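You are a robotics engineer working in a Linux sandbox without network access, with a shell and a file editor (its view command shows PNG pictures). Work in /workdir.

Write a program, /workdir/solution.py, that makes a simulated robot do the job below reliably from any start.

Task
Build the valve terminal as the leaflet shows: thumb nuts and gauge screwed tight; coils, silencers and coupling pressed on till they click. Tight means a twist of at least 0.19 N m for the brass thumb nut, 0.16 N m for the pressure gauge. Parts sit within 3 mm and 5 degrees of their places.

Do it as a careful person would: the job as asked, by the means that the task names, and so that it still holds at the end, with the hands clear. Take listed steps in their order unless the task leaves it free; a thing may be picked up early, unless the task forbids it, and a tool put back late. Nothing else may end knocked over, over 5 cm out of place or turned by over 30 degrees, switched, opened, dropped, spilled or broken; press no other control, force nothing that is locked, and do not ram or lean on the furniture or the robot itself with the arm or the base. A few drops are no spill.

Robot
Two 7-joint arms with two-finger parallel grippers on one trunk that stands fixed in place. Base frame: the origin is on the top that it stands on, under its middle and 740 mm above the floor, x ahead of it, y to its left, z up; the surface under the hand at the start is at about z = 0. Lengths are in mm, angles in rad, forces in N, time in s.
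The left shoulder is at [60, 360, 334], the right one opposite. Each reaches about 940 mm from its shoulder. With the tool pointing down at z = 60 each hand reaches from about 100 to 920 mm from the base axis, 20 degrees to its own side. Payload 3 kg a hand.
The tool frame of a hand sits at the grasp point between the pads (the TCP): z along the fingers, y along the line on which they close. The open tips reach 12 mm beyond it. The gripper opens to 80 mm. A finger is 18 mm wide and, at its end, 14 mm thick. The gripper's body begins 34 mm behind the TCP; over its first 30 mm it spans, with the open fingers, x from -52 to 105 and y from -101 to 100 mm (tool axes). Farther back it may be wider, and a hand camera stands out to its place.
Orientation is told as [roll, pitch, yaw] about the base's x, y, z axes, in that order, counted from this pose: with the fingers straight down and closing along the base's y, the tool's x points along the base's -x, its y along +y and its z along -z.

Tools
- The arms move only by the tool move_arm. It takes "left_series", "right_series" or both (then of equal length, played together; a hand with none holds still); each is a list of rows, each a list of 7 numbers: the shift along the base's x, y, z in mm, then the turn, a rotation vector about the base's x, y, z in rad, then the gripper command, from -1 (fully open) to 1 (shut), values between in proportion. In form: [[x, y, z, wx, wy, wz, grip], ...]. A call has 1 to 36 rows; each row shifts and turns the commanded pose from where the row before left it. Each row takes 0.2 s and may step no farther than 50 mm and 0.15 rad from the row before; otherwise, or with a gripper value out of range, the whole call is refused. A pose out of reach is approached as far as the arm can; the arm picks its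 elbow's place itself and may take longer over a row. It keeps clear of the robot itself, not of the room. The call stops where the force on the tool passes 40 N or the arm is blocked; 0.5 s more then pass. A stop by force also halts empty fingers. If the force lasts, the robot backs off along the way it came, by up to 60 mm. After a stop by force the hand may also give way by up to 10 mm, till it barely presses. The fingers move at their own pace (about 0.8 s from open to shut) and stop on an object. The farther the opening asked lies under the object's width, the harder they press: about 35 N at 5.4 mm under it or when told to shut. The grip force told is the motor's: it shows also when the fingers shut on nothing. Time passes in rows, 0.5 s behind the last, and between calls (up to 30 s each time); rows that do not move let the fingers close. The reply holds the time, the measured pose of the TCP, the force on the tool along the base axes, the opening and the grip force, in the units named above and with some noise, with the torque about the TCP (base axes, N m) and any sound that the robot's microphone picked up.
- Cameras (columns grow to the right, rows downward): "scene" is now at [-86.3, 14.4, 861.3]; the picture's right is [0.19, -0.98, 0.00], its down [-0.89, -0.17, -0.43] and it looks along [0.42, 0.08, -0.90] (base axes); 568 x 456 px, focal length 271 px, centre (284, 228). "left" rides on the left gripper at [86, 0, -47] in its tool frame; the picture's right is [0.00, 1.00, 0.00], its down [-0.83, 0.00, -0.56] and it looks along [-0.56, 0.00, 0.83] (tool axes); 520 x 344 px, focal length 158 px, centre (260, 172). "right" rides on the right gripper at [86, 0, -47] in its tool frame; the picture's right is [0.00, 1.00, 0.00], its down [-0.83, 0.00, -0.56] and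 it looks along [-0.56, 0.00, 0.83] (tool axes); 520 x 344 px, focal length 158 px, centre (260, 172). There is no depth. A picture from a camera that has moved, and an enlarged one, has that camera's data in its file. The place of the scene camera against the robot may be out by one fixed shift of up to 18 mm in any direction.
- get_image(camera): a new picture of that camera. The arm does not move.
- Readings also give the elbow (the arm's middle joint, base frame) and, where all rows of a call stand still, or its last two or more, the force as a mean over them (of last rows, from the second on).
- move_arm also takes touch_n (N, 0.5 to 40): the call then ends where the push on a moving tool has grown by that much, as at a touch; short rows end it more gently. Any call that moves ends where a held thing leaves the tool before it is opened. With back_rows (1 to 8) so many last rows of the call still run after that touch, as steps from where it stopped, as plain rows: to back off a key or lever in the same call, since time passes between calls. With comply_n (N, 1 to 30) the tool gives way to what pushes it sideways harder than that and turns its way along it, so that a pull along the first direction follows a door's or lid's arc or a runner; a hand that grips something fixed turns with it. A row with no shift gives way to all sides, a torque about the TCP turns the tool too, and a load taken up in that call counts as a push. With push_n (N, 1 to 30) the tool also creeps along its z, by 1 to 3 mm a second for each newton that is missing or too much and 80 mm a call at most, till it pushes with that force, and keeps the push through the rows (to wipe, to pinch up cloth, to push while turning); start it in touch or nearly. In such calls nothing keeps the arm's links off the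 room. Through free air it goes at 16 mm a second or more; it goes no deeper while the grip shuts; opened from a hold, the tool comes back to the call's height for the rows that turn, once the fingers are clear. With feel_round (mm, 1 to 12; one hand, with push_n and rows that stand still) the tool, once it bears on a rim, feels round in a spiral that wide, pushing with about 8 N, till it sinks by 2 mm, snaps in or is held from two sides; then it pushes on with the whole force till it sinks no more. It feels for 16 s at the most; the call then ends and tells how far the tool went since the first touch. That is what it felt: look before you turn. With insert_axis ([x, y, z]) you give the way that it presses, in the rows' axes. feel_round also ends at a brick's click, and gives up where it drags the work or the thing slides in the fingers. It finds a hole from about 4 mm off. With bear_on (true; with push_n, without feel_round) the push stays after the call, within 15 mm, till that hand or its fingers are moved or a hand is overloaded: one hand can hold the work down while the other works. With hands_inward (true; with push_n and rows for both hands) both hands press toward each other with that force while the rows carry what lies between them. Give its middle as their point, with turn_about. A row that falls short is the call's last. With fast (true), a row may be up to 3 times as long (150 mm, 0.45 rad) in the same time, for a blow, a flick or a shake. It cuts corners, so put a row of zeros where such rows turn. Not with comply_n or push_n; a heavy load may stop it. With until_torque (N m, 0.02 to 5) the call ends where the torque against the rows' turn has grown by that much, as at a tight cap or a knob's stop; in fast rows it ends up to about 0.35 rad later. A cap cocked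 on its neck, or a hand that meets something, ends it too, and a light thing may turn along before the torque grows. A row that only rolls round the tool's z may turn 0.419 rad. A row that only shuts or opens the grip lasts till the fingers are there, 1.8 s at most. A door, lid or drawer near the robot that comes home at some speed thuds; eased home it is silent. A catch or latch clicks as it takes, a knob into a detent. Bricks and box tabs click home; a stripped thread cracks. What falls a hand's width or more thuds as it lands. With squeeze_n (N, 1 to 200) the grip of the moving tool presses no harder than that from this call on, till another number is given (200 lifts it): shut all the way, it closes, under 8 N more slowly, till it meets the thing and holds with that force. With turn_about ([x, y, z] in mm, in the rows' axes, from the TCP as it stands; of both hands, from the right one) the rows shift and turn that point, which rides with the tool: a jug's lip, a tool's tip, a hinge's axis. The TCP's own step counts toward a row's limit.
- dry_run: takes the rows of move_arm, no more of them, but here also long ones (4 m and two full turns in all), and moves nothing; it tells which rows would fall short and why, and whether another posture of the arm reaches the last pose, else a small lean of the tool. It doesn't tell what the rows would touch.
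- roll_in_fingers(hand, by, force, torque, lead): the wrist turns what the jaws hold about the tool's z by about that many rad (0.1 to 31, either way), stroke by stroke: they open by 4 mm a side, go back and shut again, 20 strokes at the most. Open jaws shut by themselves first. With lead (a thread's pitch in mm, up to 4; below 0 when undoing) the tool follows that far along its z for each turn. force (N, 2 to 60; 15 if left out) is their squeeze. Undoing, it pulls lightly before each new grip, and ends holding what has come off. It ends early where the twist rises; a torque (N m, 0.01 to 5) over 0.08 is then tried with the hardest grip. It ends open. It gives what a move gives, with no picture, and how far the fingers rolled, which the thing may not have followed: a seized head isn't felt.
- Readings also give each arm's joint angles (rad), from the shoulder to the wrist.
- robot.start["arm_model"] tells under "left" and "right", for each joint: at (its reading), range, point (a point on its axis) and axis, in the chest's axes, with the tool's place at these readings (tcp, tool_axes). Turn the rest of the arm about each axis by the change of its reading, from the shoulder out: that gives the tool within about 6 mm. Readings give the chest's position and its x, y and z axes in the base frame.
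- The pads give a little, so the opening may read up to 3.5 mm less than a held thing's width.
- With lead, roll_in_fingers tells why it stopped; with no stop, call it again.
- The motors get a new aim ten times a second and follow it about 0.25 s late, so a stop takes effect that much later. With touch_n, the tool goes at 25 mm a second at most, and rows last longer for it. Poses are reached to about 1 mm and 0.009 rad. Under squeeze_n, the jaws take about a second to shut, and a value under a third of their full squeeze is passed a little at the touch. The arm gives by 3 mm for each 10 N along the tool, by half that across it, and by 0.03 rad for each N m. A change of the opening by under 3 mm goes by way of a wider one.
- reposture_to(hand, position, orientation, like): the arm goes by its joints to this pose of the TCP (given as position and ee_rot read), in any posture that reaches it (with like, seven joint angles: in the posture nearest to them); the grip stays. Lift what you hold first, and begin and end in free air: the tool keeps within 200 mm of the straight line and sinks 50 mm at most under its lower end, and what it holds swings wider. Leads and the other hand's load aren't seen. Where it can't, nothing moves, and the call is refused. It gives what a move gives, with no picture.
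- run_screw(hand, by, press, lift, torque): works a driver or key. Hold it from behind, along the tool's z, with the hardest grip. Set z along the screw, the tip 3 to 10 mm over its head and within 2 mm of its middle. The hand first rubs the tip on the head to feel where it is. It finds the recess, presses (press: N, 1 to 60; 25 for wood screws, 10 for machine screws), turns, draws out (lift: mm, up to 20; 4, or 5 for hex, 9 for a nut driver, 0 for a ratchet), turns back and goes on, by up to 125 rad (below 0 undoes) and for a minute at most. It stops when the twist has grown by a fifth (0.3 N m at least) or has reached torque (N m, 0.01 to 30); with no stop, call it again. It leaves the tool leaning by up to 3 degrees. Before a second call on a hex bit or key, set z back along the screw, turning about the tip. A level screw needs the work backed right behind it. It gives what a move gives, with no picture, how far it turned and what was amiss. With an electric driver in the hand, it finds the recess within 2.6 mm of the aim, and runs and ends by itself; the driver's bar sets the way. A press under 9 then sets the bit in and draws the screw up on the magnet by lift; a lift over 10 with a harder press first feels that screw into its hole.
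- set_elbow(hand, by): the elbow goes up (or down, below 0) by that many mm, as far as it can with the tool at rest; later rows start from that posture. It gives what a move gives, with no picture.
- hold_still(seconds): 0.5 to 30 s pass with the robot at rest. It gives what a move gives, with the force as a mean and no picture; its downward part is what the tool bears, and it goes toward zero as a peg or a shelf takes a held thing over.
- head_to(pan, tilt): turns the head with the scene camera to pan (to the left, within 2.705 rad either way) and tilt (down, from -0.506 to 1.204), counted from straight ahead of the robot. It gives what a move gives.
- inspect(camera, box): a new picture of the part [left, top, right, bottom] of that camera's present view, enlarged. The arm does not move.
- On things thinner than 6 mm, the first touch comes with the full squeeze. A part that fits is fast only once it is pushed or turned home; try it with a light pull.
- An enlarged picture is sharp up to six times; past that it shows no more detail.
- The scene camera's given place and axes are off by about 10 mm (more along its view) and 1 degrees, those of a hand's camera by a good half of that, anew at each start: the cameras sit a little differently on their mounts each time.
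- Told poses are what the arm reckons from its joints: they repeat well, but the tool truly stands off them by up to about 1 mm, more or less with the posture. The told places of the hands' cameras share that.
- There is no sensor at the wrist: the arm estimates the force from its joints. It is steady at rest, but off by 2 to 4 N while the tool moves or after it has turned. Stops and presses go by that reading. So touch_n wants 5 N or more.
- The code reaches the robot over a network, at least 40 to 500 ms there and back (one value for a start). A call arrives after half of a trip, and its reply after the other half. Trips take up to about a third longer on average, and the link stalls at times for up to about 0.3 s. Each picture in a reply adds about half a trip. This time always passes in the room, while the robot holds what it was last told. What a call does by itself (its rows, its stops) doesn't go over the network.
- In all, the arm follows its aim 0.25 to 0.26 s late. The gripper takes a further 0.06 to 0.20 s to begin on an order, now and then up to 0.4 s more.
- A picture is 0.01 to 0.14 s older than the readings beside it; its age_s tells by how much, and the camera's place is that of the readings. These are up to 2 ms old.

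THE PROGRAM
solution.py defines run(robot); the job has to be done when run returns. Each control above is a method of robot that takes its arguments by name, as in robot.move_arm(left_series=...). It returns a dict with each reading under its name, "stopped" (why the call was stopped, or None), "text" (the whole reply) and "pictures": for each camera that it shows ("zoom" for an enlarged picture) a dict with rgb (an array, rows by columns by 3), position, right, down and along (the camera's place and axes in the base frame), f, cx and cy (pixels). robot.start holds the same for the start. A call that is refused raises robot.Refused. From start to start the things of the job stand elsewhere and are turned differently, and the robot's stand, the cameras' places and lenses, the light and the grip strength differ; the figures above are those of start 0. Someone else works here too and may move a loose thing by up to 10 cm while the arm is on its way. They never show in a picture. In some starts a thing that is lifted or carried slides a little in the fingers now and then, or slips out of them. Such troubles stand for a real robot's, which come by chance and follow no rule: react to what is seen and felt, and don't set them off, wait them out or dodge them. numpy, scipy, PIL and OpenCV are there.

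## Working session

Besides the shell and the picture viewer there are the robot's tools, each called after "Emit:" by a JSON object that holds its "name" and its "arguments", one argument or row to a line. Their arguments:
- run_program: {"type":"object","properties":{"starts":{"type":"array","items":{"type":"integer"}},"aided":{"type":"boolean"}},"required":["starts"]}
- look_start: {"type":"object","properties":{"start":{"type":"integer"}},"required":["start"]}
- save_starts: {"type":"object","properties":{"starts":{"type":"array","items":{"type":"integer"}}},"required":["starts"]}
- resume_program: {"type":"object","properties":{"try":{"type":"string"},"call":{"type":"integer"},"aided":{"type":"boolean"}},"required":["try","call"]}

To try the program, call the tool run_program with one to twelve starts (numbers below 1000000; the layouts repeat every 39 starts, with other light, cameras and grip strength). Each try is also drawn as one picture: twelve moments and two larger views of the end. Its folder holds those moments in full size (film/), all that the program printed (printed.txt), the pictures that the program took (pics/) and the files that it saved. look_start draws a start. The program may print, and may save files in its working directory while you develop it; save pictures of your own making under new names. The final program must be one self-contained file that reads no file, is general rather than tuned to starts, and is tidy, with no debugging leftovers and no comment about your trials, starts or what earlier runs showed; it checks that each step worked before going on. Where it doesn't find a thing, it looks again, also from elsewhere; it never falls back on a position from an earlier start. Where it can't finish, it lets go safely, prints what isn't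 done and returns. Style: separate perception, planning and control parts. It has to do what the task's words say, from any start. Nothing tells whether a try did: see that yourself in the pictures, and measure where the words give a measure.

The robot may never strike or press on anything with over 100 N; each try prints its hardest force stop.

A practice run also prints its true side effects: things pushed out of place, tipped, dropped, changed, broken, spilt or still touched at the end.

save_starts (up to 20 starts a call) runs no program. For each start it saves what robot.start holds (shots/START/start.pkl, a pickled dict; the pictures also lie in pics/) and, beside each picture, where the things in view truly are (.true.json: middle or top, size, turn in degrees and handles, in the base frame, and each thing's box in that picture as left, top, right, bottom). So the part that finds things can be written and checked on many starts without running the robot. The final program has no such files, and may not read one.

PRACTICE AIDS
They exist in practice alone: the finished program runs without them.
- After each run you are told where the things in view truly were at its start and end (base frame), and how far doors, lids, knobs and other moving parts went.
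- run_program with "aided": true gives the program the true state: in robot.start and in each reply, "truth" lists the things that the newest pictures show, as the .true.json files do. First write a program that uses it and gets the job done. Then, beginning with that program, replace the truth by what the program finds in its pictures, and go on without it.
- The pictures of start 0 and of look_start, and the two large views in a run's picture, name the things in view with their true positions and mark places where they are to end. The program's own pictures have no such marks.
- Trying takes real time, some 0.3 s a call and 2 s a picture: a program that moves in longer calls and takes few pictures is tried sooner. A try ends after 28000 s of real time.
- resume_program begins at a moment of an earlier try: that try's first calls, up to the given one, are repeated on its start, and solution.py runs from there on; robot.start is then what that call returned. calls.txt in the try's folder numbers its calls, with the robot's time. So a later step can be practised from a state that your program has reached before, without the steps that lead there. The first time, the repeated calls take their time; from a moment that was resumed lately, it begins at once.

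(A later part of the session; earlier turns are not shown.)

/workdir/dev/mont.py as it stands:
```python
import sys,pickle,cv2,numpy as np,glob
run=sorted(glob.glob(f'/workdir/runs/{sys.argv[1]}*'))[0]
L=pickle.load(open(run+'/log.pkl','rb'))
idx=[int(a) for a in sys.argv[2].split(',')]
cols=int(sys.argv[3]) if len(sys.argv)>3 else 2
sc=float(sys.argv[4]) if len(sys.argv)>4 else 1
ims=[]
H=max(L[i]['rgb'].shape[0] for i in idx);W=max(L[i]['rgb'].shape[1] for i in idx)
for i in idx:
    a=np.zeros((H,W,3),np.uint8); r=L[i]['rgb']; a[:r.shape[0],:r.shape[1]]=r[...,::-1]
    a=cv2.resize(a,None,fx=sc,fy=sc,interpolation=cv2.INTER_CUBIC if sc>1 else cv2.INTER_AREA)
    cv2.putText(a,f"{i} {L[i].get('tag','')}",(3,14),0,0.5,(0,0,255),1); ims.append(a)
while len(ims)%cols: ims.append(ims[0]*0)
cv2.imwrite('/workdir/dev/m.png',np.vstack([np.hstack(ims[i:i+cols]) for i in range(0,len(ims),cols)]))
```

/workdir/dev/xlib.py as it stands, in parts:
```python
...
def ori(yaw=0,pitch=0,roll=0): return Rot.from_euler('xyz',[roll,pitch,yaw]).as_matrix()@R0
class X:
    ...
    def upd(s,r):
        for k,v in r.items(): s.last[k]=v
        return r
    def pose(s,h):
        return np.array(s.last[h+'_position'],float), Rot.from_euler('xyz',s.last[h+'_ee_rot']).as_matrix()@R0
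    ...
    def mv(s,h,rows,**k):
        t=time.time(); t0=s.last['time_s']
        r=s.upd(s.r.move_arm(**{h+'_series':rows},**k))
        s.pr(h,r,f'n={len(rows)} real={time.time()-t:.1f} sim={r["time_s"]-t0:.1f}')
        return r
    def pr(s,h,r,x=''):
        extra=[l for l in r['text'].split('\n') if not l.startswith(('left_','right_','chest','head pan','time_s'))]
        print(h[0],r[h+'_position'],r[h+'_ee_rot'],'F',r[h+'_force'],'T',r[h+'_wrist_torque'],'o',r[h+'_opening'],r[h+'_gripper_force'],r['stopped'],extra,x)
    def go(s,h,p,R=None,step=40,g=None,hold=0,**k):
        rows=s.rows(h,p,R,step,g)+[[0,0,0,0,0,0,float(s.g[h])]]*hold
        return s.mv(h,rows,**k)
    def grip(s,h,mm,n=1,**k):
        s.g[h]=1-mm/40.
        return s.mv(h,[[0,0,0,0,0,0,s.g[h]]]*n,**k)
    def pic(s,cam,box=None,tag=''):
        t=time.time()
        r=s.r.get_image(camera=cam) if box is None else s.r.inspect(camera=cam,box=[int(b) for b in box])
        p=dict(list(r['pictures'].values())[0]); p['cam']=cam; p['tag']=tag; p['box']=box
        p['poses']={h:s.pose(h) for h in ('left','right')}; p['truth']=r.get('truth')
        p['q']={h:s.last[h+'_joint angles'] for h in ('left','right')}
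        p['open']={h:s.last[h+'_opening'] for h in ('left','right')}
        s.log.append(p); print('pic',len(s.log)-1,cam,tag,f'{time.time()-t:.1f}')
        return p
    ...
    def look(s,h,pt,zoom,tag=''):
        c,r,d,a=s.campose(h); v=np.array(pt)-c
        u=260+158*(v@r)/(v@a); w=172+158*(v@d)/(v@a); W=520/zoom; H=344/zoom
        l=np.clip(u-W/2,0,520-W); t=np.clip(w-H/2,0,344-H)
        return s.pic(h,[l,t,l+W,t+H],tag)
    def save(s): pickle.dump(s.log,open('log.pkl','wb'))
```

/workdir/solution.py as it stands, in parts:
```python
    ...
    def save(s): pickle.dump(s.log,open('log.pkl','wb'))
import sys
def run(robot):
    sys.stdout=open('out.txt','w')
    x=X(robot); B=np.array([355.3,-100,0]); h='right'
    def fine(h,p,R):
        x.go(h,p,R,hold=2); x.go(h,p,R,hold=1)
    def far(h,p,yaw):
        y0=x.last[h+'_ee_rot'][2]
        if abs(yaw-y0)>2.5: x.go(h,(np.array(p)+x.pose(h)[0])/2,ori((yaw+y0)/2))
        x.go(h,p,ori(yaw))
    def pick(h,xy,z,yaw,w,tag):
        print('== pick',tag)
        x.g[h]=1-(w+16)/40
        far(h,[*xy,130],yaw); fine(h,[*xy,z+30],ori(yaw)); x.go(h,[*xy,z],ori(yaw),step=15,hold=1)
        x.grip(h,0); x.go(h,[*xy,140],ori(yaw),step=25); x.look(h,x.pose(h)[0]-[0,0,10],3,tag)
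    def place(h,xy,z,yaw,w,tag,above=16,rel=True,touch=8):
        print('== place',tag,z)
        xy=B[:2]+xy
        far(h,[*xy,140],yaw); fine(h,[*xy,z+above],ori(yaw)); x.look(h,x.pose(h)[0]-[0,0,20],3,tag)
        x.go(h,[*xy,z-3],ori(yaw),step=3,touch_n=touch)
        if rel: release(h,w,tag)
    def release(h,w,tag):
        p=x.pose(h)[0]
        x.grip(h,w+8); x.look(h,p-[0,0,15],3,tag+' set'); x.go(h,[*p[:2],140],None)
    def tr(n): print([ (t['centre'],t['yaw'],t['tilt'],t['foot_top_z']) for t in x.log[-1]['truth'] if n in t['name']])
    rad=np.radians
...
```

```bash
cd /workdir; sed -E 's/"(right|left) joints allow[^"]*"//; s/real=[0-9.]+//' runs/006_start3/out.txt | grep -v "^pic" > dev/o.txt; sed -n 1,18p dev/o.txt | cut -c1-260; echo ...; grep -n "pick bar" dev/o.txt; awk '/pick nut/,0' dev/o.txt | grep -v "None \[\] n=[2-9] "| cut -c1-520
```

```text
l [449.7, 500.1, 259.6] [-0.002, 0.0, 0.0] F [1.1, -2.0, 0.2] T [0.32, 0.19, -0.1] o 79.9 0.0 None [] n=7  sim=2.1
== pick plate
r [276.2, 93.9, 129.9] [0.002, 0.007, 1.501] F [-1.9, 0.7, -0.7] T [0.27, -0.08, -0.02] o 71.9 0.0 None [] n=13  sim=3.4
r [276.3, 93.2, 50.8] [0.002, -0.004, 1.501] F [-1.8, 1.5, 0.4] T [0.2, -0.12, 0.17] o 71.9 0.1 None [] n=4  sim=1.4
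r [276.0, 93.9, 51.4] [-0.007, -0.003, 1.501] F [-1.6, 1.0, 0.2] T [0.21, -0.16, 0.12] o 71.9 0.0 None [] n=2  sim=1.0
r [275.8, 94.1, 20.5] [0.002, -0.001, 1.501] F [-0.9, 1.5, 0.9] T [0.27, -0.02, 0.12] o 71.9 0.2 None [] n=4  sim=1.4
r [276.0, 94.1, 20.8] [0.002, 0.005, 1.501] F [-0.5, 1.4, 0.7] T [0.23, 0.04, 0.1] o 55.1 40.2 None [] n=1  sim=1.8
r [275.9, 94.4, 139.8] [0.0, -0.002, 1.501] F [-0.9, 1.9, 0.7] T [0.1, -0.08, -0.06] o 55.1 39.8 None [] n=5  sim=1.6
== place plate 39
r [355.6, -34.8, 139.9] [0.002, -0.002, 1.567] F [-2.3, 2.5, -1.0] T [0.14, -0.05, 0.07] o 55.1 40.0 None [] n=4  sim=1.5
r [355.1, -33.1, 54.3] [0.002, 0.0, 1.576] F [-0.7, 1.3, 1.2] T [0.18, -0.03, 0.13] o 55.1 39.7 None [] n=5  sim=1.7
r [355.7, -33.8, 55.6] [-0.003, 0.0, 1.569] F [-1.6, 1.7, 0.4] T [0.18, -0.07, 0.1] o 55.1 40.1 None [] n=2  sim=1.0
r [355.3, -34.1, 49.0] [-0.003, 0.0, 1.569] F [0.5, 1.1, -1.4] T [-0.12, 0.04, -0.01] o 55.1 39.9 stopped in row 4 (right hand): the force on the tool changed by as much as was asked; the commanded pose now lies on the row's line, as far along as the tool got 
r [355.3, -34.1, 48.9] [-0.003, 0.0, 1.569] F [0.3, 0.9, -1.4] T [-0.11, 0.04, 0.0] o 64.0 0.0 None [] n=1  sim=1.5
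r [355.2, -34.1, 140.2] [-0.003, -0.002, 1.569] F [0.7, 0.1, -0.7] T [0.08, 0.11, -0.07] o 64.0 0.0 None [] n=3  sim=1.4
[([355.0, -34.0, 30.0], -89.0, 0, [28.0, 32.0]), ([275.0, 157.0, 12.0], -86.0, 0, [10.0, 14.0]), ([281.0, 216.0, 12.0], -80.0, 0, [10.0, 14.0]), ([275.0, 265.0, 12.0], -93.0, 0, [10.0, 14.0])]
== pick plate
r [274.6, 156.8, 129.5] [0.0, 0.007, 1.642] F [0.9, 0.2, -0.2] T [-0.02, 0.01, 0.0] o 71.9 0.2 None [] n=6  sim=2.0
...
127:== pick bar
== pick nut
r [378.3, -321.0, 131.3] [0.005, 0.0, 0.002] F [2.8, -2.1, -2.5] T [0.12, 0.21, -0.05] o 40.6 0.0 None [, 'stops so far: 2, the hardest at 40 N'] n=13  sim=3.3
r [378.2, -321.4, 45.7] [-0.002, -0.002, 0.002] F [1.9, -3.5, -1.6] T [0.13, 0.15, 0.0] o 40.6 0.1 None [, 'stops so far: 2, the hardest at 40 N'] n=5  sim=2.4
r [377.9, -320.3, 46.0] [-0.002, -0.002, 0.002] F [2.1, -3.3, -1.6] T [0.11, 0.18, -0.06] o 40.6 0.1 None [, 'stops so far: 2, the hardest at 40 N'] n=2  sim=1.0
r [377.6, -321.6, 16.2] [-0.001, -0.002, -0.007] F [3.1, -2.6, -2.3] T [0.12, 0.33, -0.08] o 40.6 0.2 None [, 'stops so far: 2, the hardest at 40 N'] n=4  sim=1.4
r [377.6, -321.6, 16.1] [-0.001, 0.007, -0.007] F [3.3, -3.0, -2.7] T [0.24, 0.35, -0.12] o 23.8 40.0 None [, 'stops so far: 2, the hardest at 40 N'] n=1  sim=1.3
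r [378.2, -321.3, 139.8] [0.002, -0.003, -0.003] F [2.5, -2.6, -3.6] T [0.06, 0.21, -0.14] o 23.8 40.5 None [, 'stops so far: 2, the hardest at 40 N'] n=5  sim=2.0
== place nut 84
r [338.9, -207.4, 140.5] [0.001, -0.002, 0.002] F [2.6, -2.9, -3.8] T [0.21, 0.22, -0.03] o 23.8 40.1 None [, 'stops so far: 2, the hardest at 40 N'] n=3  sim=1.4
r [339.8, -207.7, 99.8] [0.0, 0.0, 0.004] F [2.6, -2.6, -2.4] T [0.11, 0.28, -0.07] o 23.8 39.8 None [, 'stops so far: 2, the hardest at 40 N'] n=4  sim=1.4
r [339.8, -207.7, 99.8] [0.0, 0.0, 0.004] F [2.9, -2.6, -2.5] T [0.09, 0.3, -0.08] o 23.8 40.0 None [, 'stops so far: 2, the hardest at 40 N'] n=2  sim=1.0
r [338.9, -207.9, 89.6] [0.002, 0.0, -0.006] F [1.5, -0.1, 0.0] T [0.17, -0.06, 0.05] o 23.8 40.0 stopped in row 6 (right hand): the force on the tool changed by as much as was asked; the commanded pose now lies on the row's line, as far along as the tool got [, 'stops so far: 2, the hardest at 40 N', "stopped in row 6 (right hand): the force on the tool changed by as much as was asked; the commanded pose now lies on the row's line, as far along as the tool got"] n=7  sim=1.9
r [339.5, -208.3, 97.2] [0.0, 0.0, -1.053] F [1.8, -0.6, 0.0] T [-0.08, 0.09, -0.04] o 38.6 0.1 None ['stops so far: 2, the hardest at 40 N', 'fingers rolled: 10.472', 'strokes: 7'] 52.253843545913696 67.49999999999997
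[([444.0, -507.0, 8.0], -170.0, 0, [0.0, 15.0]), ([339.0, -208.0, 80.0], 16.0, 0, [72.0, 87.0])]
r [339.3, -208.2, 95.3] [0.009, 0.009, -0.883] F [1.5, -1.3, -0.5] T [0.05, 0.07, -0.05] o 37.6 0.0 None ['stops so far: 2, the hardest at 40 N', 'fingers rolled: 3.491', 'strokes: 7'] 61.70939755439758 60.60000000000002
[([444.0, -507.0, 8.0], -170.0, 0, [0.0, 15.0]), ([339.0, -208.0, 79.0], 175.0, 0, [72.0, 87.0])]
r [339.2, -208.2, 95.2] [0.009, 0.009, -0.883] F [1.3, -1.4, -0.4] T [0.07, 0.03, -0.05] o 32.7 0.0 None [, 'stops so far: 2, the hardest at 40 N'] n=1  sim=1.7
r [339.1, -208.3, 139.9] [0.009, 0.009, -0.883] F [1.1, -1.6, -1.1] T [0.07, 0.07, 0.02] o 32.7 0.0 None [, 'stops so far: 2, the hardest at 40 N'] n=2  sim=1.2
== pick coil
r [485.0, -164.3, 130.4] [-0.003, -0.002, 1.576] F [-3.1, 2.0, -0.1] T [-0.05, -0.27, 0.03] o 40.6 0.1 None [, 'stops so far: 2, the hardest at 40 N'] n=19  sim=4.4
r [485.3, -164.7, 51.8] [-0.002, 0.0, 1.572] F [-2.9, 2.8, 0.3] T [-0.01, -0.33, 0.11] o 40.6 0.2 None [, 'stops so far: 2, the hardest at 40 N'] n=4  sim=1.4
r [485.4, -163.7, 51.8] [-0.002, 0.0, 1.572] F [-2.4, 2.9, -0.2] T [-0.05, -0.25, 0.08] o 40.6 0.1 None [, 'stops so far: 2, the hardest at 40 N'] n=2  sim=1.0
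r [484.3, -164.0, 22.7] [0.005, 0.0, 1.567] F [-2.8, 1.3, 0.1] T [0.01, -0.24, 0.05] o 40.6 0.1 None [, 'stops so far: 2, the hardest at 40 N'] n=3  sim=1.2
r [484.3, -164.0, 22.7] [0.005, 0.0, 1.567] F [-3.0, 1.4, 0.0] T [-0.01, -0.25, 0.07] o 24.1 40.7 None [, 'stops so far: 2, the hardest at 40 N'] n=1  sim=1.2
r [485.5, -164.3, 139.9] [0.002, 0.0, 1.569] F [-2.5, 1.7, -1.6] T [0.06, -0.26, -0.04] o 24.1 40.4 None [, 'stops so far: 2, the hardest at 40 N'] n=5  sim=1.6
== place coil 82
r [369.4, -165.6, 140.0] [-0.002, -0.002, 1.567] F [-1.8, 2.6, 1.1] T [-0.04, -0.18, 0.09] o 24.1 39.8 None [, 'stops so far: 2, the hardest at 40 N'] n=3  sim=1.5
r [369.4, -166.5, 110.1] [-0.002, 0.002, 1.576] F [-2.4, 2.0, -0.4] T [0.02, -0.34, -0.05] o 24.1 39.6 None [, 'stops so far: 2, the hardest at 40 N'] n=3  sim=1.2
r [369.3, -165.8, 110.1] [-0.002, 0.002, 1.568] F [-2.8, 1.4, -0.7] T [0.08, -0.35, -0.06] o 24.1 39.7 None [, 'stops so far: 2, the hardest at 40 N'] n=2  sim=1.0
r [369.6, -165.6, 82.5] [0.004, 0.002, 1.569] F [-2.2, -2.2, 10.9] T [-0.02, 0.06, 0.17] o 24.1 40.0 None [, 'heard: snap', 'stops so far: 2, the hardest at 40 N'] n=11  sim=3.0
r [369.6, -165.7, 82.5] [0.002, 0.0, 1.569] F [-0.9, -0.1, 1.2] T [0.03, -0.11, 0.18] o 33.0 0.1 None [, 'stops so far: 2, the hardest at 40 N'] n=1  sim=2.4
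r [369.1, -165.7, 136.4] [0.002, 0.0, 1.569] F [0.4, 0.8, -0.8] T [-0.1, 0.04, 0.11] o 33.0 0.0 None [, 'stops so far: 2, the hardest at 40 N'] n=2  sim=1.1
[([369.0, -166.0, 74.0], -64.0, 0, [60.0, 87.0]), ([180.0, -35.0, 14.0], -132.0, 0, [0.0, 27.0]), ([408.0, 96.0, 14.0], -10.0, 0, [0.0, 27.0])]
== pick gauge
r [170.5, -98.2, 130.0] [-0.004, -0.007, 0.696] F [1.8, -1.3, -0.5] T [0.04, 0.19, 0.19] o 52.1 0.1 None [, 'stops so far: 2, the hardest at 40 N'] n=7  sim=2.1
r [169.6, -97.6, 73.5] [0.002, 0.005, 0.702] F [1.1, -0.4, 0.6] T [-0.03, 0.15, 0.09] o 52.1 0.0 None ["right hand out of reach, approached as far as the arm can: row 2 (row 2: the arm would meet the robot's body; short by 7.0 mm and 0.0 rad)", , 'stops so far: 2, the hardest at 40 N'] n=4  sim=1.0
r [169.7, -97.7, 73.3] [0.002, 0.004, 0.702] F [1.1, -1.0, 0.6] T [0.05, 0.11, 0.1] o 52.1 0.0 None ["right hand out of reach, approached as far as the arm can: row 1 (row 1: the arm would meet the robot's body; short by 8.0 mm and 0.0 rad)", , 'stops so far: 2, the hardest at 40 N'] n=2  sim=0.9
r [169.8, -97.7, 73.3] [0.002, 0.004, 0.702] F [1.1, -1.2, 0.5] T [0.06, 0.11, 0.14] o 52.1 0.0 None ['right hand out of reach, approached as far as the arm can: row 1 (row 1: joint 4 at its end (1 is at the shoulder); short by 12.0 mm and 0.0 rad)', , 'stops so far: 2, the hardest at 40 N'] n=4  sim=0.8
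r [169.8, -97.7, 73.3] [0.002, 0.004, 0.702] F [1.0, -1.3, 0.3] T [0.06, 0.1, 0.13] o 0.0 29.6 None [, 'stops so far: 2, the hardest at 40 N'] n=1  sim=1.4
r [170.6, -97.9, 140.1] [0.002, 0.002, 0.701] F [1.9, -0.6, -0.6] T [-0.12, 0.14, 0.11] o 0.0 29.7 None [, 'stops so far: 2, the hardest at 40 N'] n=3  sim=1.2
== place gauge 54
r [287.4, -129.6, 139.4] [0.0, 0.002, -0.003] F [2.4, -1.0, 0.5] T [-0.18, 0.23, 0.03] o 0.0 29.1 None [, 'stops so far: 2, the hardest at 40 N'] n=6  sim=2.0
r [287.4, -130.7, 70.1] [0.0, -0.002, -0.002] F [2.0, -1.3, 0.0] T [-0.11, 0.15, 0.11] o 0.0 29.3 None [, 'stops so far: 2, the hardest at 40 N'] n=4  sim=2.2
r [287.4, -129.9, 70.4] [0.0, -0.002, -0.002] F [1.5, -1.2, -0.1] T [-0.07, 0.09, 0.1] o 0.0 29.3 None [, 'stops so far: 2, the hardest at 40 N'] n=2  sim=1.0
r [287.2, -129.4, 50.7] [0.0, -0.001, 0.005] F [0.5, -0.1, -0.2] T [0.14, -0.04, 0.01] o 0.0 28.7 None [, 'stops so far: 2, the hardest at 40 N'] n=7  sim=2.1
r [287.3, -129.4, 50.8] [0.0, -0.001, 0.005] F [0.4, -0.4, -0.1] T [0.15, -0.04, 0.0] o 0.0 29.5 the jaws are shut, and hold nothing ['stops so far: 2, the hardest at 40 N', 'fingers rolled: 0.0', 'strokes: 0', 'stopped: the jaws are shut, and hold nothing'] 2.2207415103912354 2.1999999999999886
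[([170.0, -98.0, 17.0], 105.0, 0, [0.0, 33.0])]
r [287.3, -129.4, 50.8] [0.0, -0.001, 0.005] F [0.4, -0.3, -0.1] T [0.16, -0.04, -0.01] o 0.0 29.7 the jaws are shut, and hold nothing ['stops so far: 2, the hardest at 40 N', 'fingers rolled: 0.0', 'strokes: 0', 'stopped: the jaws are shut, and hold nothing'] 2.389371395111084 2.1999999999999886
[([170.0, -98.0, 17.0], 105.0, 0, [0.0, 33.0])]
r [287.3, -129.4, 50.7] [0.0, -0.001, 0.005] F [0.4, -0.5, -0.1] T [0.18, -0.04, -0.02] o 44.2 0.1 None [, 'stops so far: 2, the hardest at 40 N'] n=1  sim=1.4
r [288.1, -130.3, 139.9] [0.0, -0.001, 0.005] F [0.4, -0.3, 1.0] T [0.05, 0.12, -0.02] o 44.2 0.1 None [, 'stops so far: 2, the hardest at 40 N'] n=3  sim=3.0
== pick sil
r [481.9, -214.0, 129.5] [0.0, 0.003, 0.0] F [0.6, -0.8, 0.4] T [0.03, 0.04, -0.03] o 34.3 0.0 None [, 'stops so far: 2, the hardest at 40 N'] n=6  sim=2.6
r [482.6, -215.3, 68.1] [-0.002, -0.002, 0.0] F [1.0, 0.4, -0.1] T [0.02, 0.13, -0.02] o 34.3 0.0 None [, 'stops so far: 2, the hardest at 40 N'] n=4  sim=1.4
r [483.5, -214.8, 68.3] [-0.002, -0.002, 0.0] F [0.6, 0.3, 0.0] T [0.05, 0.13, -0.04] o 34.3 0.1 None [, 'stops so far: 2, the hardest at 40 N'] n=2  sim=1.0
r [482.3, -215.3, 38.1] [0.003, 0.0, 0.0] F [0.7, -0.8, -0.1] T [0.08, 0.05, -0.05] o 34.3 0.0 None [, 'stops so far: 2, the hardest at 40 N'] n=4  sim=1.6
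r [482.3, -215.2, 38.0] [0.003, 0.0, 0.0] F [0.6, -0.9, 0.0] T [0.09, 0.07, -0.07] o 15.2 39.8 None [, 'stops so far: 2, the hardest at 40 N'] n=1  sim=1.2
r [484.0, -215.3, 139.2] [0.003, 0.0, 0.0] F [0.6, -0.9, 1.9] T [0.03, 0.16, 0.02] o 15.2 40.0 None [, 'stops so far: 2, the hardest at 40 N'] n=5  sim=2.4
== place sil 54
r [287.3, -189.6, 140.7] [-0.002, 0.0, -0.002] F [1.4, -0.3, -0.5] T [-0.05, 0.2, -0.02] o 15.2 40.1 None [, 'stops so far: 2, the hardest at 40 N'] n=5  sim=2.3
r [287.5, -190.2, 70.2] [0.002, 0.003, 0.0] F [0.6, -0.8, 1.5] T [0.09, 0.0, -0.06] o 15.2 39.9 None [, 'stops so far: 2, the hardest at 40 N'] n=4  sim=1.9
r [287.5, -190.2, 70.2] [0.002, 0.003, 0.0] F [0.6, -0.7, 1.5] T [0.06, -0.01, -0.05] o 15.2 40.2 None [, 'stops so far: 2, the hardest at 40 N'] n=2  sim=1.0
r [287.1, -189.4, 63.7] [-0.004, 0.002, 0.0] F [-2.9, 0.4, 2.3] T [-0.18, 0.16, -0.01] o 15.2 39.9 stopped in row 4 (right hand): the force on the tool passed its limit at 46 N (the readings are from after the stop); the commanded pose is now the measured one [, 'stops so far: 3, the hardest at 46 N', 'stopped in row 4 (right hand): the force on the tool passed its limit at 46 N (the readings are from after the stop); the commanded pose is now the measured one'] n=7  sim=1.8
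r [287.4, -189.8, 65.4] [0.0, -0.003, -0.002] F [0.4, 0.5, -0.5] T [-0.08, 0.15, -0.07] o 26.1 0.1 None [, 'stops so far: 3, the hardest at 46 N'] n=1  sim=1.5
r [286.4, -188.6, 140.2] [0.002, -0.009, -0.002] F [0.1, -0.2, -1.4] T [-0.02, 0.03, -0.06] o 26.1 0.1 None [, 'stops so far: 3, the hardest at 46 N'] n=2  sim=2.6
[([287.0, -190.0, 40.0], 47.0, 0, [17.0, 62.0])]
```

```bash
cd /workdir; sed -E 's/stopped in row ([0-9]+) \((right|left) hand\): the force on the tool changed by as much as was asked; the commanded pose now lies on the row.s line, as far along as the tool got/TOUCH\1/g' dev/o.txt | sed -n 18,142p | grep -E "==|TOUCH|stopped|reach|^\[|n=(7|8|9|1[0-9]) " | cut -c1-330; python3 dev/mont.py 006 0,1,12,13,24,25,27,28,29,32,33,40 4 0.75
```

```text
== place plate 39
r [355.3, -77.9, 139.1] [0.003, 0.004, 1.574] F [-0.3, 0.3, 0.0] T [0.01, -0.05, -0.03] o 55.1 40.1 None [] n=7  sim=2.4
r [355.6, -78.9, 40.8] [0.0, 0.004, 1.565] F [1.4, -0.9, -0.6] T [0.14, 0.13, 0.02] o 55.1 39.8 stopped in row 7 (right hand): the force on the tool passed its limit at 40 N (the readings are from after the stop); the commanded pose is now the measured one [, 'stops so far: 1, the hardest at 40 N', 'stopped in row 7 (right hand)
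[([355.0, -34.0, 30.0], -89.0, 0, [28.0, 32.0]), ([355.0, -78.0, 30.0], -90.0, 0, [28.0, 32.0]), ([281.0, 216.0, 12.0], -80.0, 0, [10.0, 14.0]), ([275.0, 265.0, 12.0], -93.0, 0, [10.0, 14.0])]
== pick plate
r [281.9, 216.7, 130.1] [-0.002, 0.009, 1.744] F [0.2, -0.3, -0.5] T [0.11, 0.0, 0.0] o 71.9 0.0 None [, 'stops so far: 1, the hardest at 40 N'] n=8  sim=2.2
== place plate 39
r [356.1, -122.3, 140.6] [0.002, -0.004, 1.569] F [0.4, 1.1, -0.9] T [-0.18, 0.09, -0.02] o 55.1 39.9 None [, 'stops so far: 1, the hardest at 40 N'] n=9  sim=2.5
r [355.7, -122.4, 40.4] [-0.002, -0.004, 1.576] F [-0.3, -1.8, 1.3] T [0.2, 0.04, -0.12] o 55.1 40.1 stopped in row 7 (right hand): the force on the tool passed its limit at 40 N (the readings are from after the stop); the commanded pose is now the measured one [, 'stops so far: 2, the hardest at 40 N', 'stopped in row 7 (right 
[([355.0, -34.0, 30.0], -89.0, 0, [28.0, 32.0]), ([355.0, -78.0, 30.0], -90.0, 0, [28.0, 32.0]), ([355.0, -122.0, 30.0], -90.0, 0, [28.0, 32.0]), ([275.0, 265.0, 12.0], -93.0, 0, [10.0, 14.0])]
== pick plate
r [275.7, 264.9, 129.1] [-0.002, 0.004, 1.515] F [-0.3, -1.7, -0.9] T [0.22, -0.09, -0.1] o 71.9 0.0 None [, 'stops so far: 2, the hardest at 40 N'] n=10  sim=2.7
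== place plate 39
r [354.6, -166.4, 141.0] [-0.005, 0.002, 1.566] F [0.6, 0.3, -0.7] T [0.01, 0.1, -0.15] o 55.1 39.7 None [, 'stops so far: 2, the hardest at 40 N'] n=11  sim=3.0
r [355.3, -166.5, 40.5] [-0.002, 0.0, 1.569] F [-0.1, 1.1, 1.7] T [-0.02, -0.01, 0.05] o 55.1 40.0 TOUCH7 [, 'stops so far: 2, the hardest at 40 N', "TOUCH7"] n=7  sim=2.3
[([355.0, -34.0, 30.0], -89.0, 0, [28.0, 32.0]), ([355.0, -78.0, 30.0], -90.0, 0, [28.0, 32.0]), ([355.0, -122.0, 30.0], -90.0, 0, [28.0, 32.0]), ([355.0, -166.0, 30.0], -90.0, 0, [28.0, 32.0])]
== pick valve
r [247.9, 330.4, 128.7] [0.009, 0.0, 2.881] F [-0.4, 2.3, 0.2] T [-0.1, -0.09, -0.01] o 40.3 0.0 None [, 'stops so far: 2, the hardest at 40 N'] n=13  sim=4.0
== place valve 56
r [302.5, 149.0, 140.5] [0.0, -0.004, 1.436] F [0.5, 1.1, -1.0] T [-0.12, -0.07, -0.02] o 23.4 39.7 None [, 'stops so far: 2, the hardest at 40 N'] n=12  sim=3.2
r [354.8, -33.8, 139.7] [-0.002, 0.002, 0.009] F [1.5, 0.6, -0.7] T [-0.16, -0.03, -0.05] o 23.4 40.0 None [, 'stops so far: 2, the hardest at 40 N'] n=12  sim=3.0
r [355.3, -33.6, 55.3] [-0.003, 0.002, 0.0] F [-1.3, -2.6, 2.7] T [0.24, -0.11, 0.03] o 23.4 40.0 TOUCH7 [, 'stops so far: 2, the hardest at 40 N', "TOUCH7"] n=7  sim=2.4
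[([355.0, -34.0, 58.0], -90.0, 0, [32.0, 83.0]), ([189.0, 201.0, 26.0], 71.0, 0, [0.0, 51.0]), ([413.0, 206.0, 26.0], 177.0, 0, [0.0, 51.0])]
== pick valve
r [273.1, 83.9, 136.1] [0.0, 0.004, 1.41] F [-0.4, -1.7, 2.3] T [0.38, 0.01, 0.03] o 39.6 0.0 None [, 'stops so far: 2, the hardest at 40 N'] n=11  sim=2.8
r [189.2, 199.8, 128.7] [0.005, 0.0, 2.808] F [-1.2, 0.6, 0.5] T [0.26, -0.02, 0.06] o 39.6 0.1 None [, 'stops so far: 2, the hardest at 40 N'] n=11  sim=2.8
== place valve 56
r [272.6, 61.5, 140.0] [0.003, 0.0, 1.405] F [-1.5, 0.6, -1.2] T [0.1, -0.08, 0.1] o 23.4 40.1 None [, 'stops so far: 2, the hardest at 40 N'] n=11  sim=3.0
r [355.4, -77.6, 140.5] [-0.002, -0.004, 0.002] F [0.5, -2.2, -1.4] T [0.23, 0.08, -0.03] o 23.4 40.4 None [, 'stops so far: 2, the hardest at 40 N'] n=11  sim=2.8
r [354.9, -78.2, 62.0] [0.003, 0.0, 0.0] F [2.2, 1.3, 0.9] T [-0.09, 0.2, -0.07] o 23.4 39.5 TOUCH6 [, 'stops so far: 2, the hardest at 40 N', "TOUCH6"] n=7  sim=1.9
[([355.0, -34.0, 58.0], -90.0, 0, [32.0, 83.0]), ([355.0, -78.0, 58.0], -90.0, 0, [32.0, 83.0]), ([413.0, 206.0, 26.0], 177.0, 0, [0.0, 51.0])]
== pick valve
r [412.1, 205.4, 130.0] [-0.009, 0.0, -0.052] F [1.6, 1.0, 0.5] T [-0.06, 0.12, -0.05] o 71.6 0.0 None [, 'stops so far: 2, the hardest at 40 N'] n=8  sim=2.2
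== place valve 56
r [356.0, -167.0, 139.6] [0.002, -0.003, 1.564] F [-1.5, 2.4, -2.5] T [0.07, -0.1, 0.05] o 55.4 39.7 None [, 'stops so far: 2, the hardest at 40 N'] n=13  sim=3.3
r [355.5, -166.0, 55.6] [-0.002, 0.0, 1.569] F [-0.1, 0.2, 2.8] T [-0.18, -0.09, 0.04] o 55.4 39.8 TOUCH7 [, 'stops so far: 2, the hardest at 40 N', "TOUCH7"] n=7  sim=2.3
[([355.0, -34.0, 58.0], -90.0, 0, [32.0, 83.0]), ([355.0, -78.0, 58.0], -90.0, 0, [32.0, 83.0]), ([355.0, -166.0, 58.0], -90.0, 0, [32.0, 83.0])]
r [420.7, -400.3, 199.9] [0.009, 0.002, -0.003] F [3.0, -1.4, -0.2] T [-0.1, 0.25, -0.07] o 63.4 0.0 None [, 'stops so far: 2, the hardest at 40 N'] n=13  sim=3.2
== pick block
l [496.7, 327.3, 130.0] [0.001, 0.0, -0.981] F [-2.1, -2.2, -1.2] T [0.08, -0.07, 0.08] o 39.9 0.0 None [, 'stops so far: 2, the hardest at 40 N'] n=8  sim=2.3
== place block 56
l [355.6, -122.1, 139.0] [0.0, 0.004, 0.0] F [-0.9, -0.6, -0.7] T [0.16, 0.07, 0.03] o 23.4 39.8 None [, 'stops so far: 2, the hardest at 40 N'] n=12  sim=3.3
l [355.7, -122.2, 56.1] [0.0, 0.002, 0.0] F [1.1, 2.4, 1.1] T [-0.25, 0.18, 0.01] o 23.4 40.3 TOUCH12 [, 'stops so far: 2, the hardest at 40 N', "TOUCH12"] n=12  sim=3.4
[([355.0, -122.0, 46.0], 90.0, 0, [32.0, 60.0])]
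l [449.5, 499.1, 259.5] [0.0, 0.002, 0.004] F [-0.2, 1.3, -0.5] T [-0.33, 0.0, -0.12] o 32.3 0.1 None [, 'stops so far: 2, the hardest at 40 N'] n=16  sim=4.0
== pick bar
r [498.0, 33.1, 130.9] [-0.002, -0.003, 1.45] F [1.3, 1.2, 0.0] T [-0.21, 0.1, -0.02] o 31.4 0.0 None [, 'stops so far: 2, the hardest at 40 N'] n=12  sim=3.8
== place bar 73
r [339.6, -100.3, 73.6] [-0.004, 0.0, 1.571] F [-0.6, -1.5, -1.3] T [0.17, -0.11, -0.01] o 15.5 39.9 TOUCH10 [, 'stops so far: 2, the hardest at 40 N', "TOUCH10"] n=10  sim=2.9
[([339.0, -100.0, 64.0], -90.0, 0, [60.0, 68.0])]
== pick nut
```

View /workdir/dev/m.png

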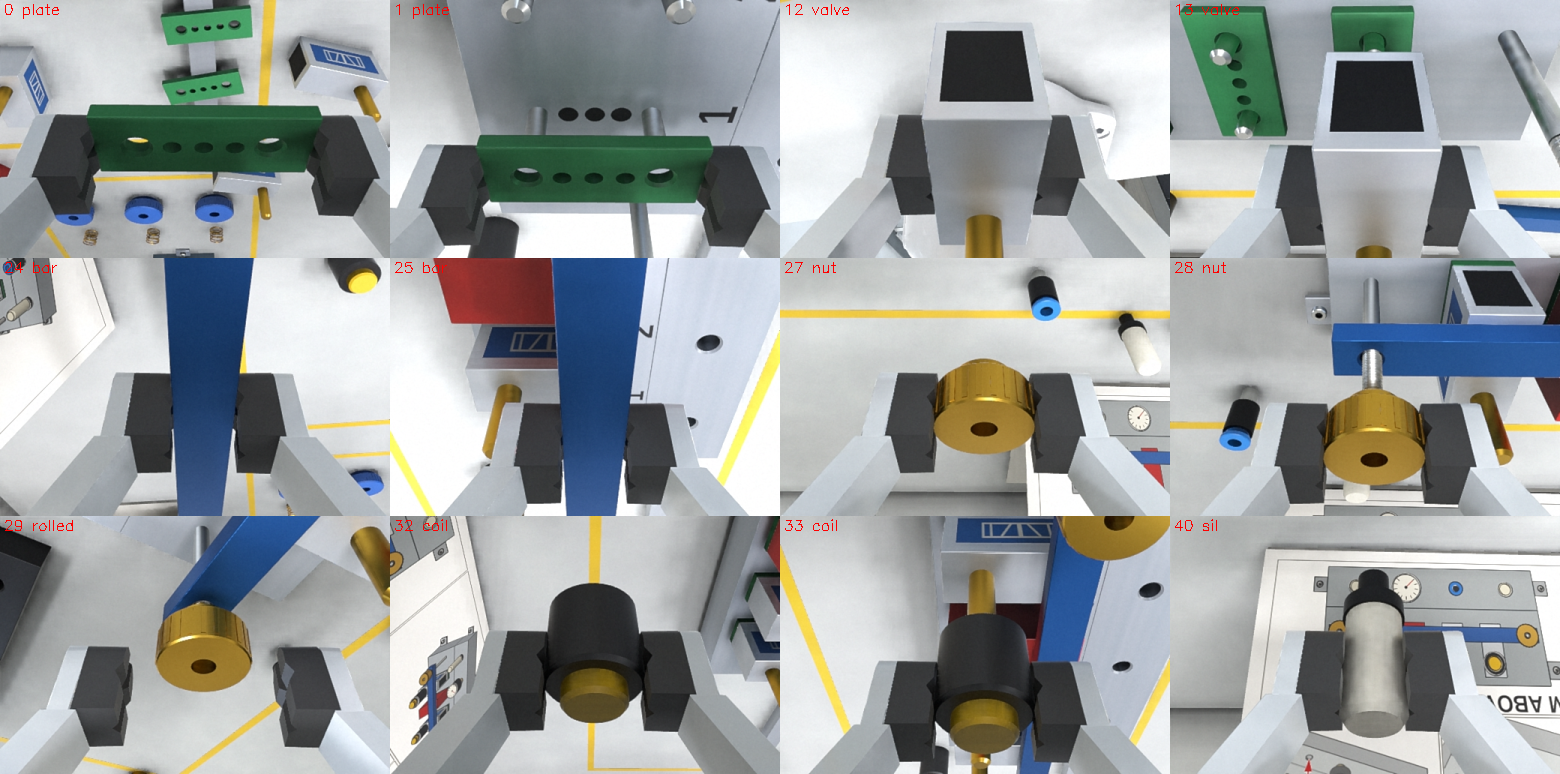

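```bash
cd /workdir; grep -n -B4 roll runs/006_start3/calls.txt | head -8
python3 - <<'E'
s=open('dev/xlib.py').read()
s=s.replace("""extra=[l for l in r['text'].split('\\n') if not l.startswith(('left_','right_','chest','head pan','time_s'))]""","""extra=[l for l in r['text'].split('\\n') if not l.startswith(('left_','right_','chest','head pan','time_s','left joints','right joints','stops so'))]""").replace("r['stopped'],extra","bool(r['stopped']),extra").replace("; print('pic',len(s.log)-1,cam,tag,f'{time.time()-t:.1f}')","")
s+='''
import sys
rad=np.radians
class Y(X):
    B=np.array([355.3,-100,0])
    def fine(x,h,p,R):
        x.go(h,p,R,hold=2); x.go(h,p,R,hold=1)
    def far(x,h,p,yaw):
        y0=x.last[h+'_ee_rot'][2]
        if abs(yaw-y0)>2.5: x.go(h,(np.array(p)+x.pose(h)[0])/2,ori((yaw+y0)/2))
        x.go(h,p,ori(yaw))
    def pick(x,h,xy,z,yaw,w,tag):
        print('== pick',tag)
        x.g[h]=1-(w+16)/40
        x.far(h,[*xy,130],yaw); x.fine(h,[*xy,z+30],ori(yaw)); x.go(h,[*xy,z],ori(yaw),step=15,hold=1)
        x.grip(h,0); x.go(h,[*xy,140],ori(yaw),step=25); x.look(h,x.pose(h)[0]-[0,0,10],3,tag)
    def over(x,h,xy,z,yaw):
        xy=x.B[:2]+xy; x.far(h,[*xy,140],yaw); x.fine(h,[*xy,z],ori(yaw))
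    def release(x,h,w,tag):
        p=x.pose(h)[0]
        x.grip(h,w+8); x.look(h,p-[0,0,15],3,tag+' set'); x.go(h,[*p[:2],140],None)
    def tr(x,n,h='right'):
        x.look(h,x.pose(h)[0]-[0,0,15],3,n)
        print('TRUE',len(x.log)-1,[ (t['centre'],t['yaw'],t['tilt'],t['foot_top_z']) for t in x.log[-1]['truth'] if n in t['name'] and t['centre'][2]>24])
'''
open('dev/xlib.py','w').write(s)
E
cat dev/xlib.py > solution.py; cat >> solution.py <<'E'
def run(robot):
    sys.stdout=open('out.txt','w')
    x=Y(robot); h='right'; x.g[h]=1
    def roll(a,dz=0,st=0.41,**k):
        n=int(np.ceil(abs(a)/st)); return x.mv(h,[[0,0,dz/n,0,0,a/n,x.g[h]]]*n,**k)
    try:
        x.tr('nut')
        x.mv(h,[[0,0,0,0,0,0,1]]*5,push_n=5); x.tr('nut')
        roll(-1.5,push_n=5,until_torque=0.25); x.tr('nut')
        for k in range(9):
            x.grip(h,33); roll(4.5); p=x.pose(h)[0]; x.go(h,[339.2,-208,p[2]],ori(x.last[h+'_ee_rot'][2])); x.grip(h,0)
            r=roll(-4.5,until_torque=0.3,**({'push_n':4} if k%2==0 else {})); x.tr('nut')
            if r['stopped']: break
        for k in range(5):
            roll(-0.1,st=0.05); x.pr(h,x.upd(robot.hold_still(seconds=0.5))); x.tr('nut')
        x.release(h,25,'nut')
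        x.pick(h,(483,-215),42,0,18,'sil'); x.over(h,(-68+1,-90+1),72,0)
        x.mv(h,[[0,0,0,0,0,0,1]]*10,push_n=20,feel_round=3); x.tr('silencer')
        x.release(h,18,'sil')
        x.go(h,[420,-420,200],ori(0)); h='left'
        x.pick(h,(170,-98),36,rad(-70),36,'gauge'); x.over(h,(-68,-30),66,0)
        x.mv(h,[[0,0,0,0,0,0,1]]*10,push_n=8,comply_n=3); x.tr('gauge',h)
        x.mv(h,[[0,0,0,0,0,0,1]]*10,push_n=8,feel_round=3); x.tr('gauge',h)
        for k in range(14):
            r=roll(-1.6,push_n=4,until_torque=0.3); x.tr('gauge',h)
            if r['stopped']: break
            x.grip(h,44); roll(1.6); x.grip(h,0)
    finally: x.save(); sys.stdout.flush()
E
```

```text
150-150 210.5 s move_arm
151-151 211.5 s move_arm
152-152 211.6 s inspect
153-153 213.4 s move_arm
154:154 280.9 s roll_in_fingers
155-155 281.0 s inspect
156:156 341.5 s roll_in_fingers
--
```

Emit:
{"name": "resume_program", "arguments": {
  "try": "runs/006_start3",
  "call": 153,
  "aided": true
}}

```text
start 3: the program ran to its end; ended at 423 s after 144 calls; force stops 3, the hardest at 50 N; side effects: vt gauge is still touched; vt valve1 is still touched; vt blank is still touched; picture: runs/007_start3/film.png
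truly, at the start (base frame, mm): seal plate middle [276.0, 94.0, 12.0], turned -94.0 degrees; solenoid valve middle [249.0, 331.0, 26.0], turned 75.0 degrees; seal plate middle [275.0, 157.0, 12.0], turned -86.0 degrees; solenoid valve middle [189.0, 201.0, 26.0], turned 71.0 degrees; seal plate middle [281.0, 216.0, 12.0], turned -80.0 degrees; blanking block middle [497.0, 328.0, 14.0], turned 34.0 degrees; seal plate middle [275.0, 265.0, 12.0], turned -93.0 degrees; solenoid valve middle [413.0, 206.0, 26.0], turned 177.0 degrees; clamp bar middle [498.0, 35.0, 4.0], turned -97.0 degrees; brass thumb nut middle [444.0, -507.0, 8.0], turned -170.0 degrees; brass thumb nut middle [378.0, -321.0, 8.0], turned -84.0 degrees; valve coil middle [485.0, -164.0, 14.0], turned -63.0 degrees; valve coil middle [180.0, -35.0, 14.0], turned -132.0 degrees; valve coil middle [408.0, 96.0, 14.0], turned -10.0 degrees; pressure gauge middle [170.0, -98.0, 17.0], turned 105.0 degrees; silencer middle [483.0, -215.0, 23.0], turned 45.0 degrees
truly, at the end (base frame, mm): solenoid valve middle [356.0, -100.0, 57.0], turned -90.0 degrees; seal plate middle [355.0, -122.0, 30.0], turned -90.0 degrees; blanking block middle [355.0, -123.0, 46.0], turned 90.0 degrees; seal plate middle [355.0, -166.0, 30.0], turned -90.0 degrees; solenoid valve middle [355.0, -166.0, 58.0], turned -90.0 degrees; clamp bar middle [346.0, -100.0, 70.0], turned -94.0 degrees; brass thumb nut middle [444.0, -507.0, 8.0], turned -170.0 degrees; brass thumb nut middle [339.0, -208.0, 75.0], turned 78.0 degrees; valve coil middle [485.0, -164.0, 14.0], turned -63.0 degrees; valve coil middle [180.0, -35.0, 14.0], turned -132.0 degrees; valve coil middle [408.0, 96.0, 14.0], turned -10.0 degrees; pressure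 gauge middle [287.0, -130.0, 39.0], turned 176.0 degrees; silencer middle [288.0, -187.0, 44.0], turned 79.0 degrees; silencer middle [172.0, -186.0, 9.0], turned 29.0 degrees; hose coupling middle [443.0, -282.0, 17.0], turned -147.0 degrees; valve leaflet middle [660.0, -77.0, 133.0], turned -92.0 degrees
```

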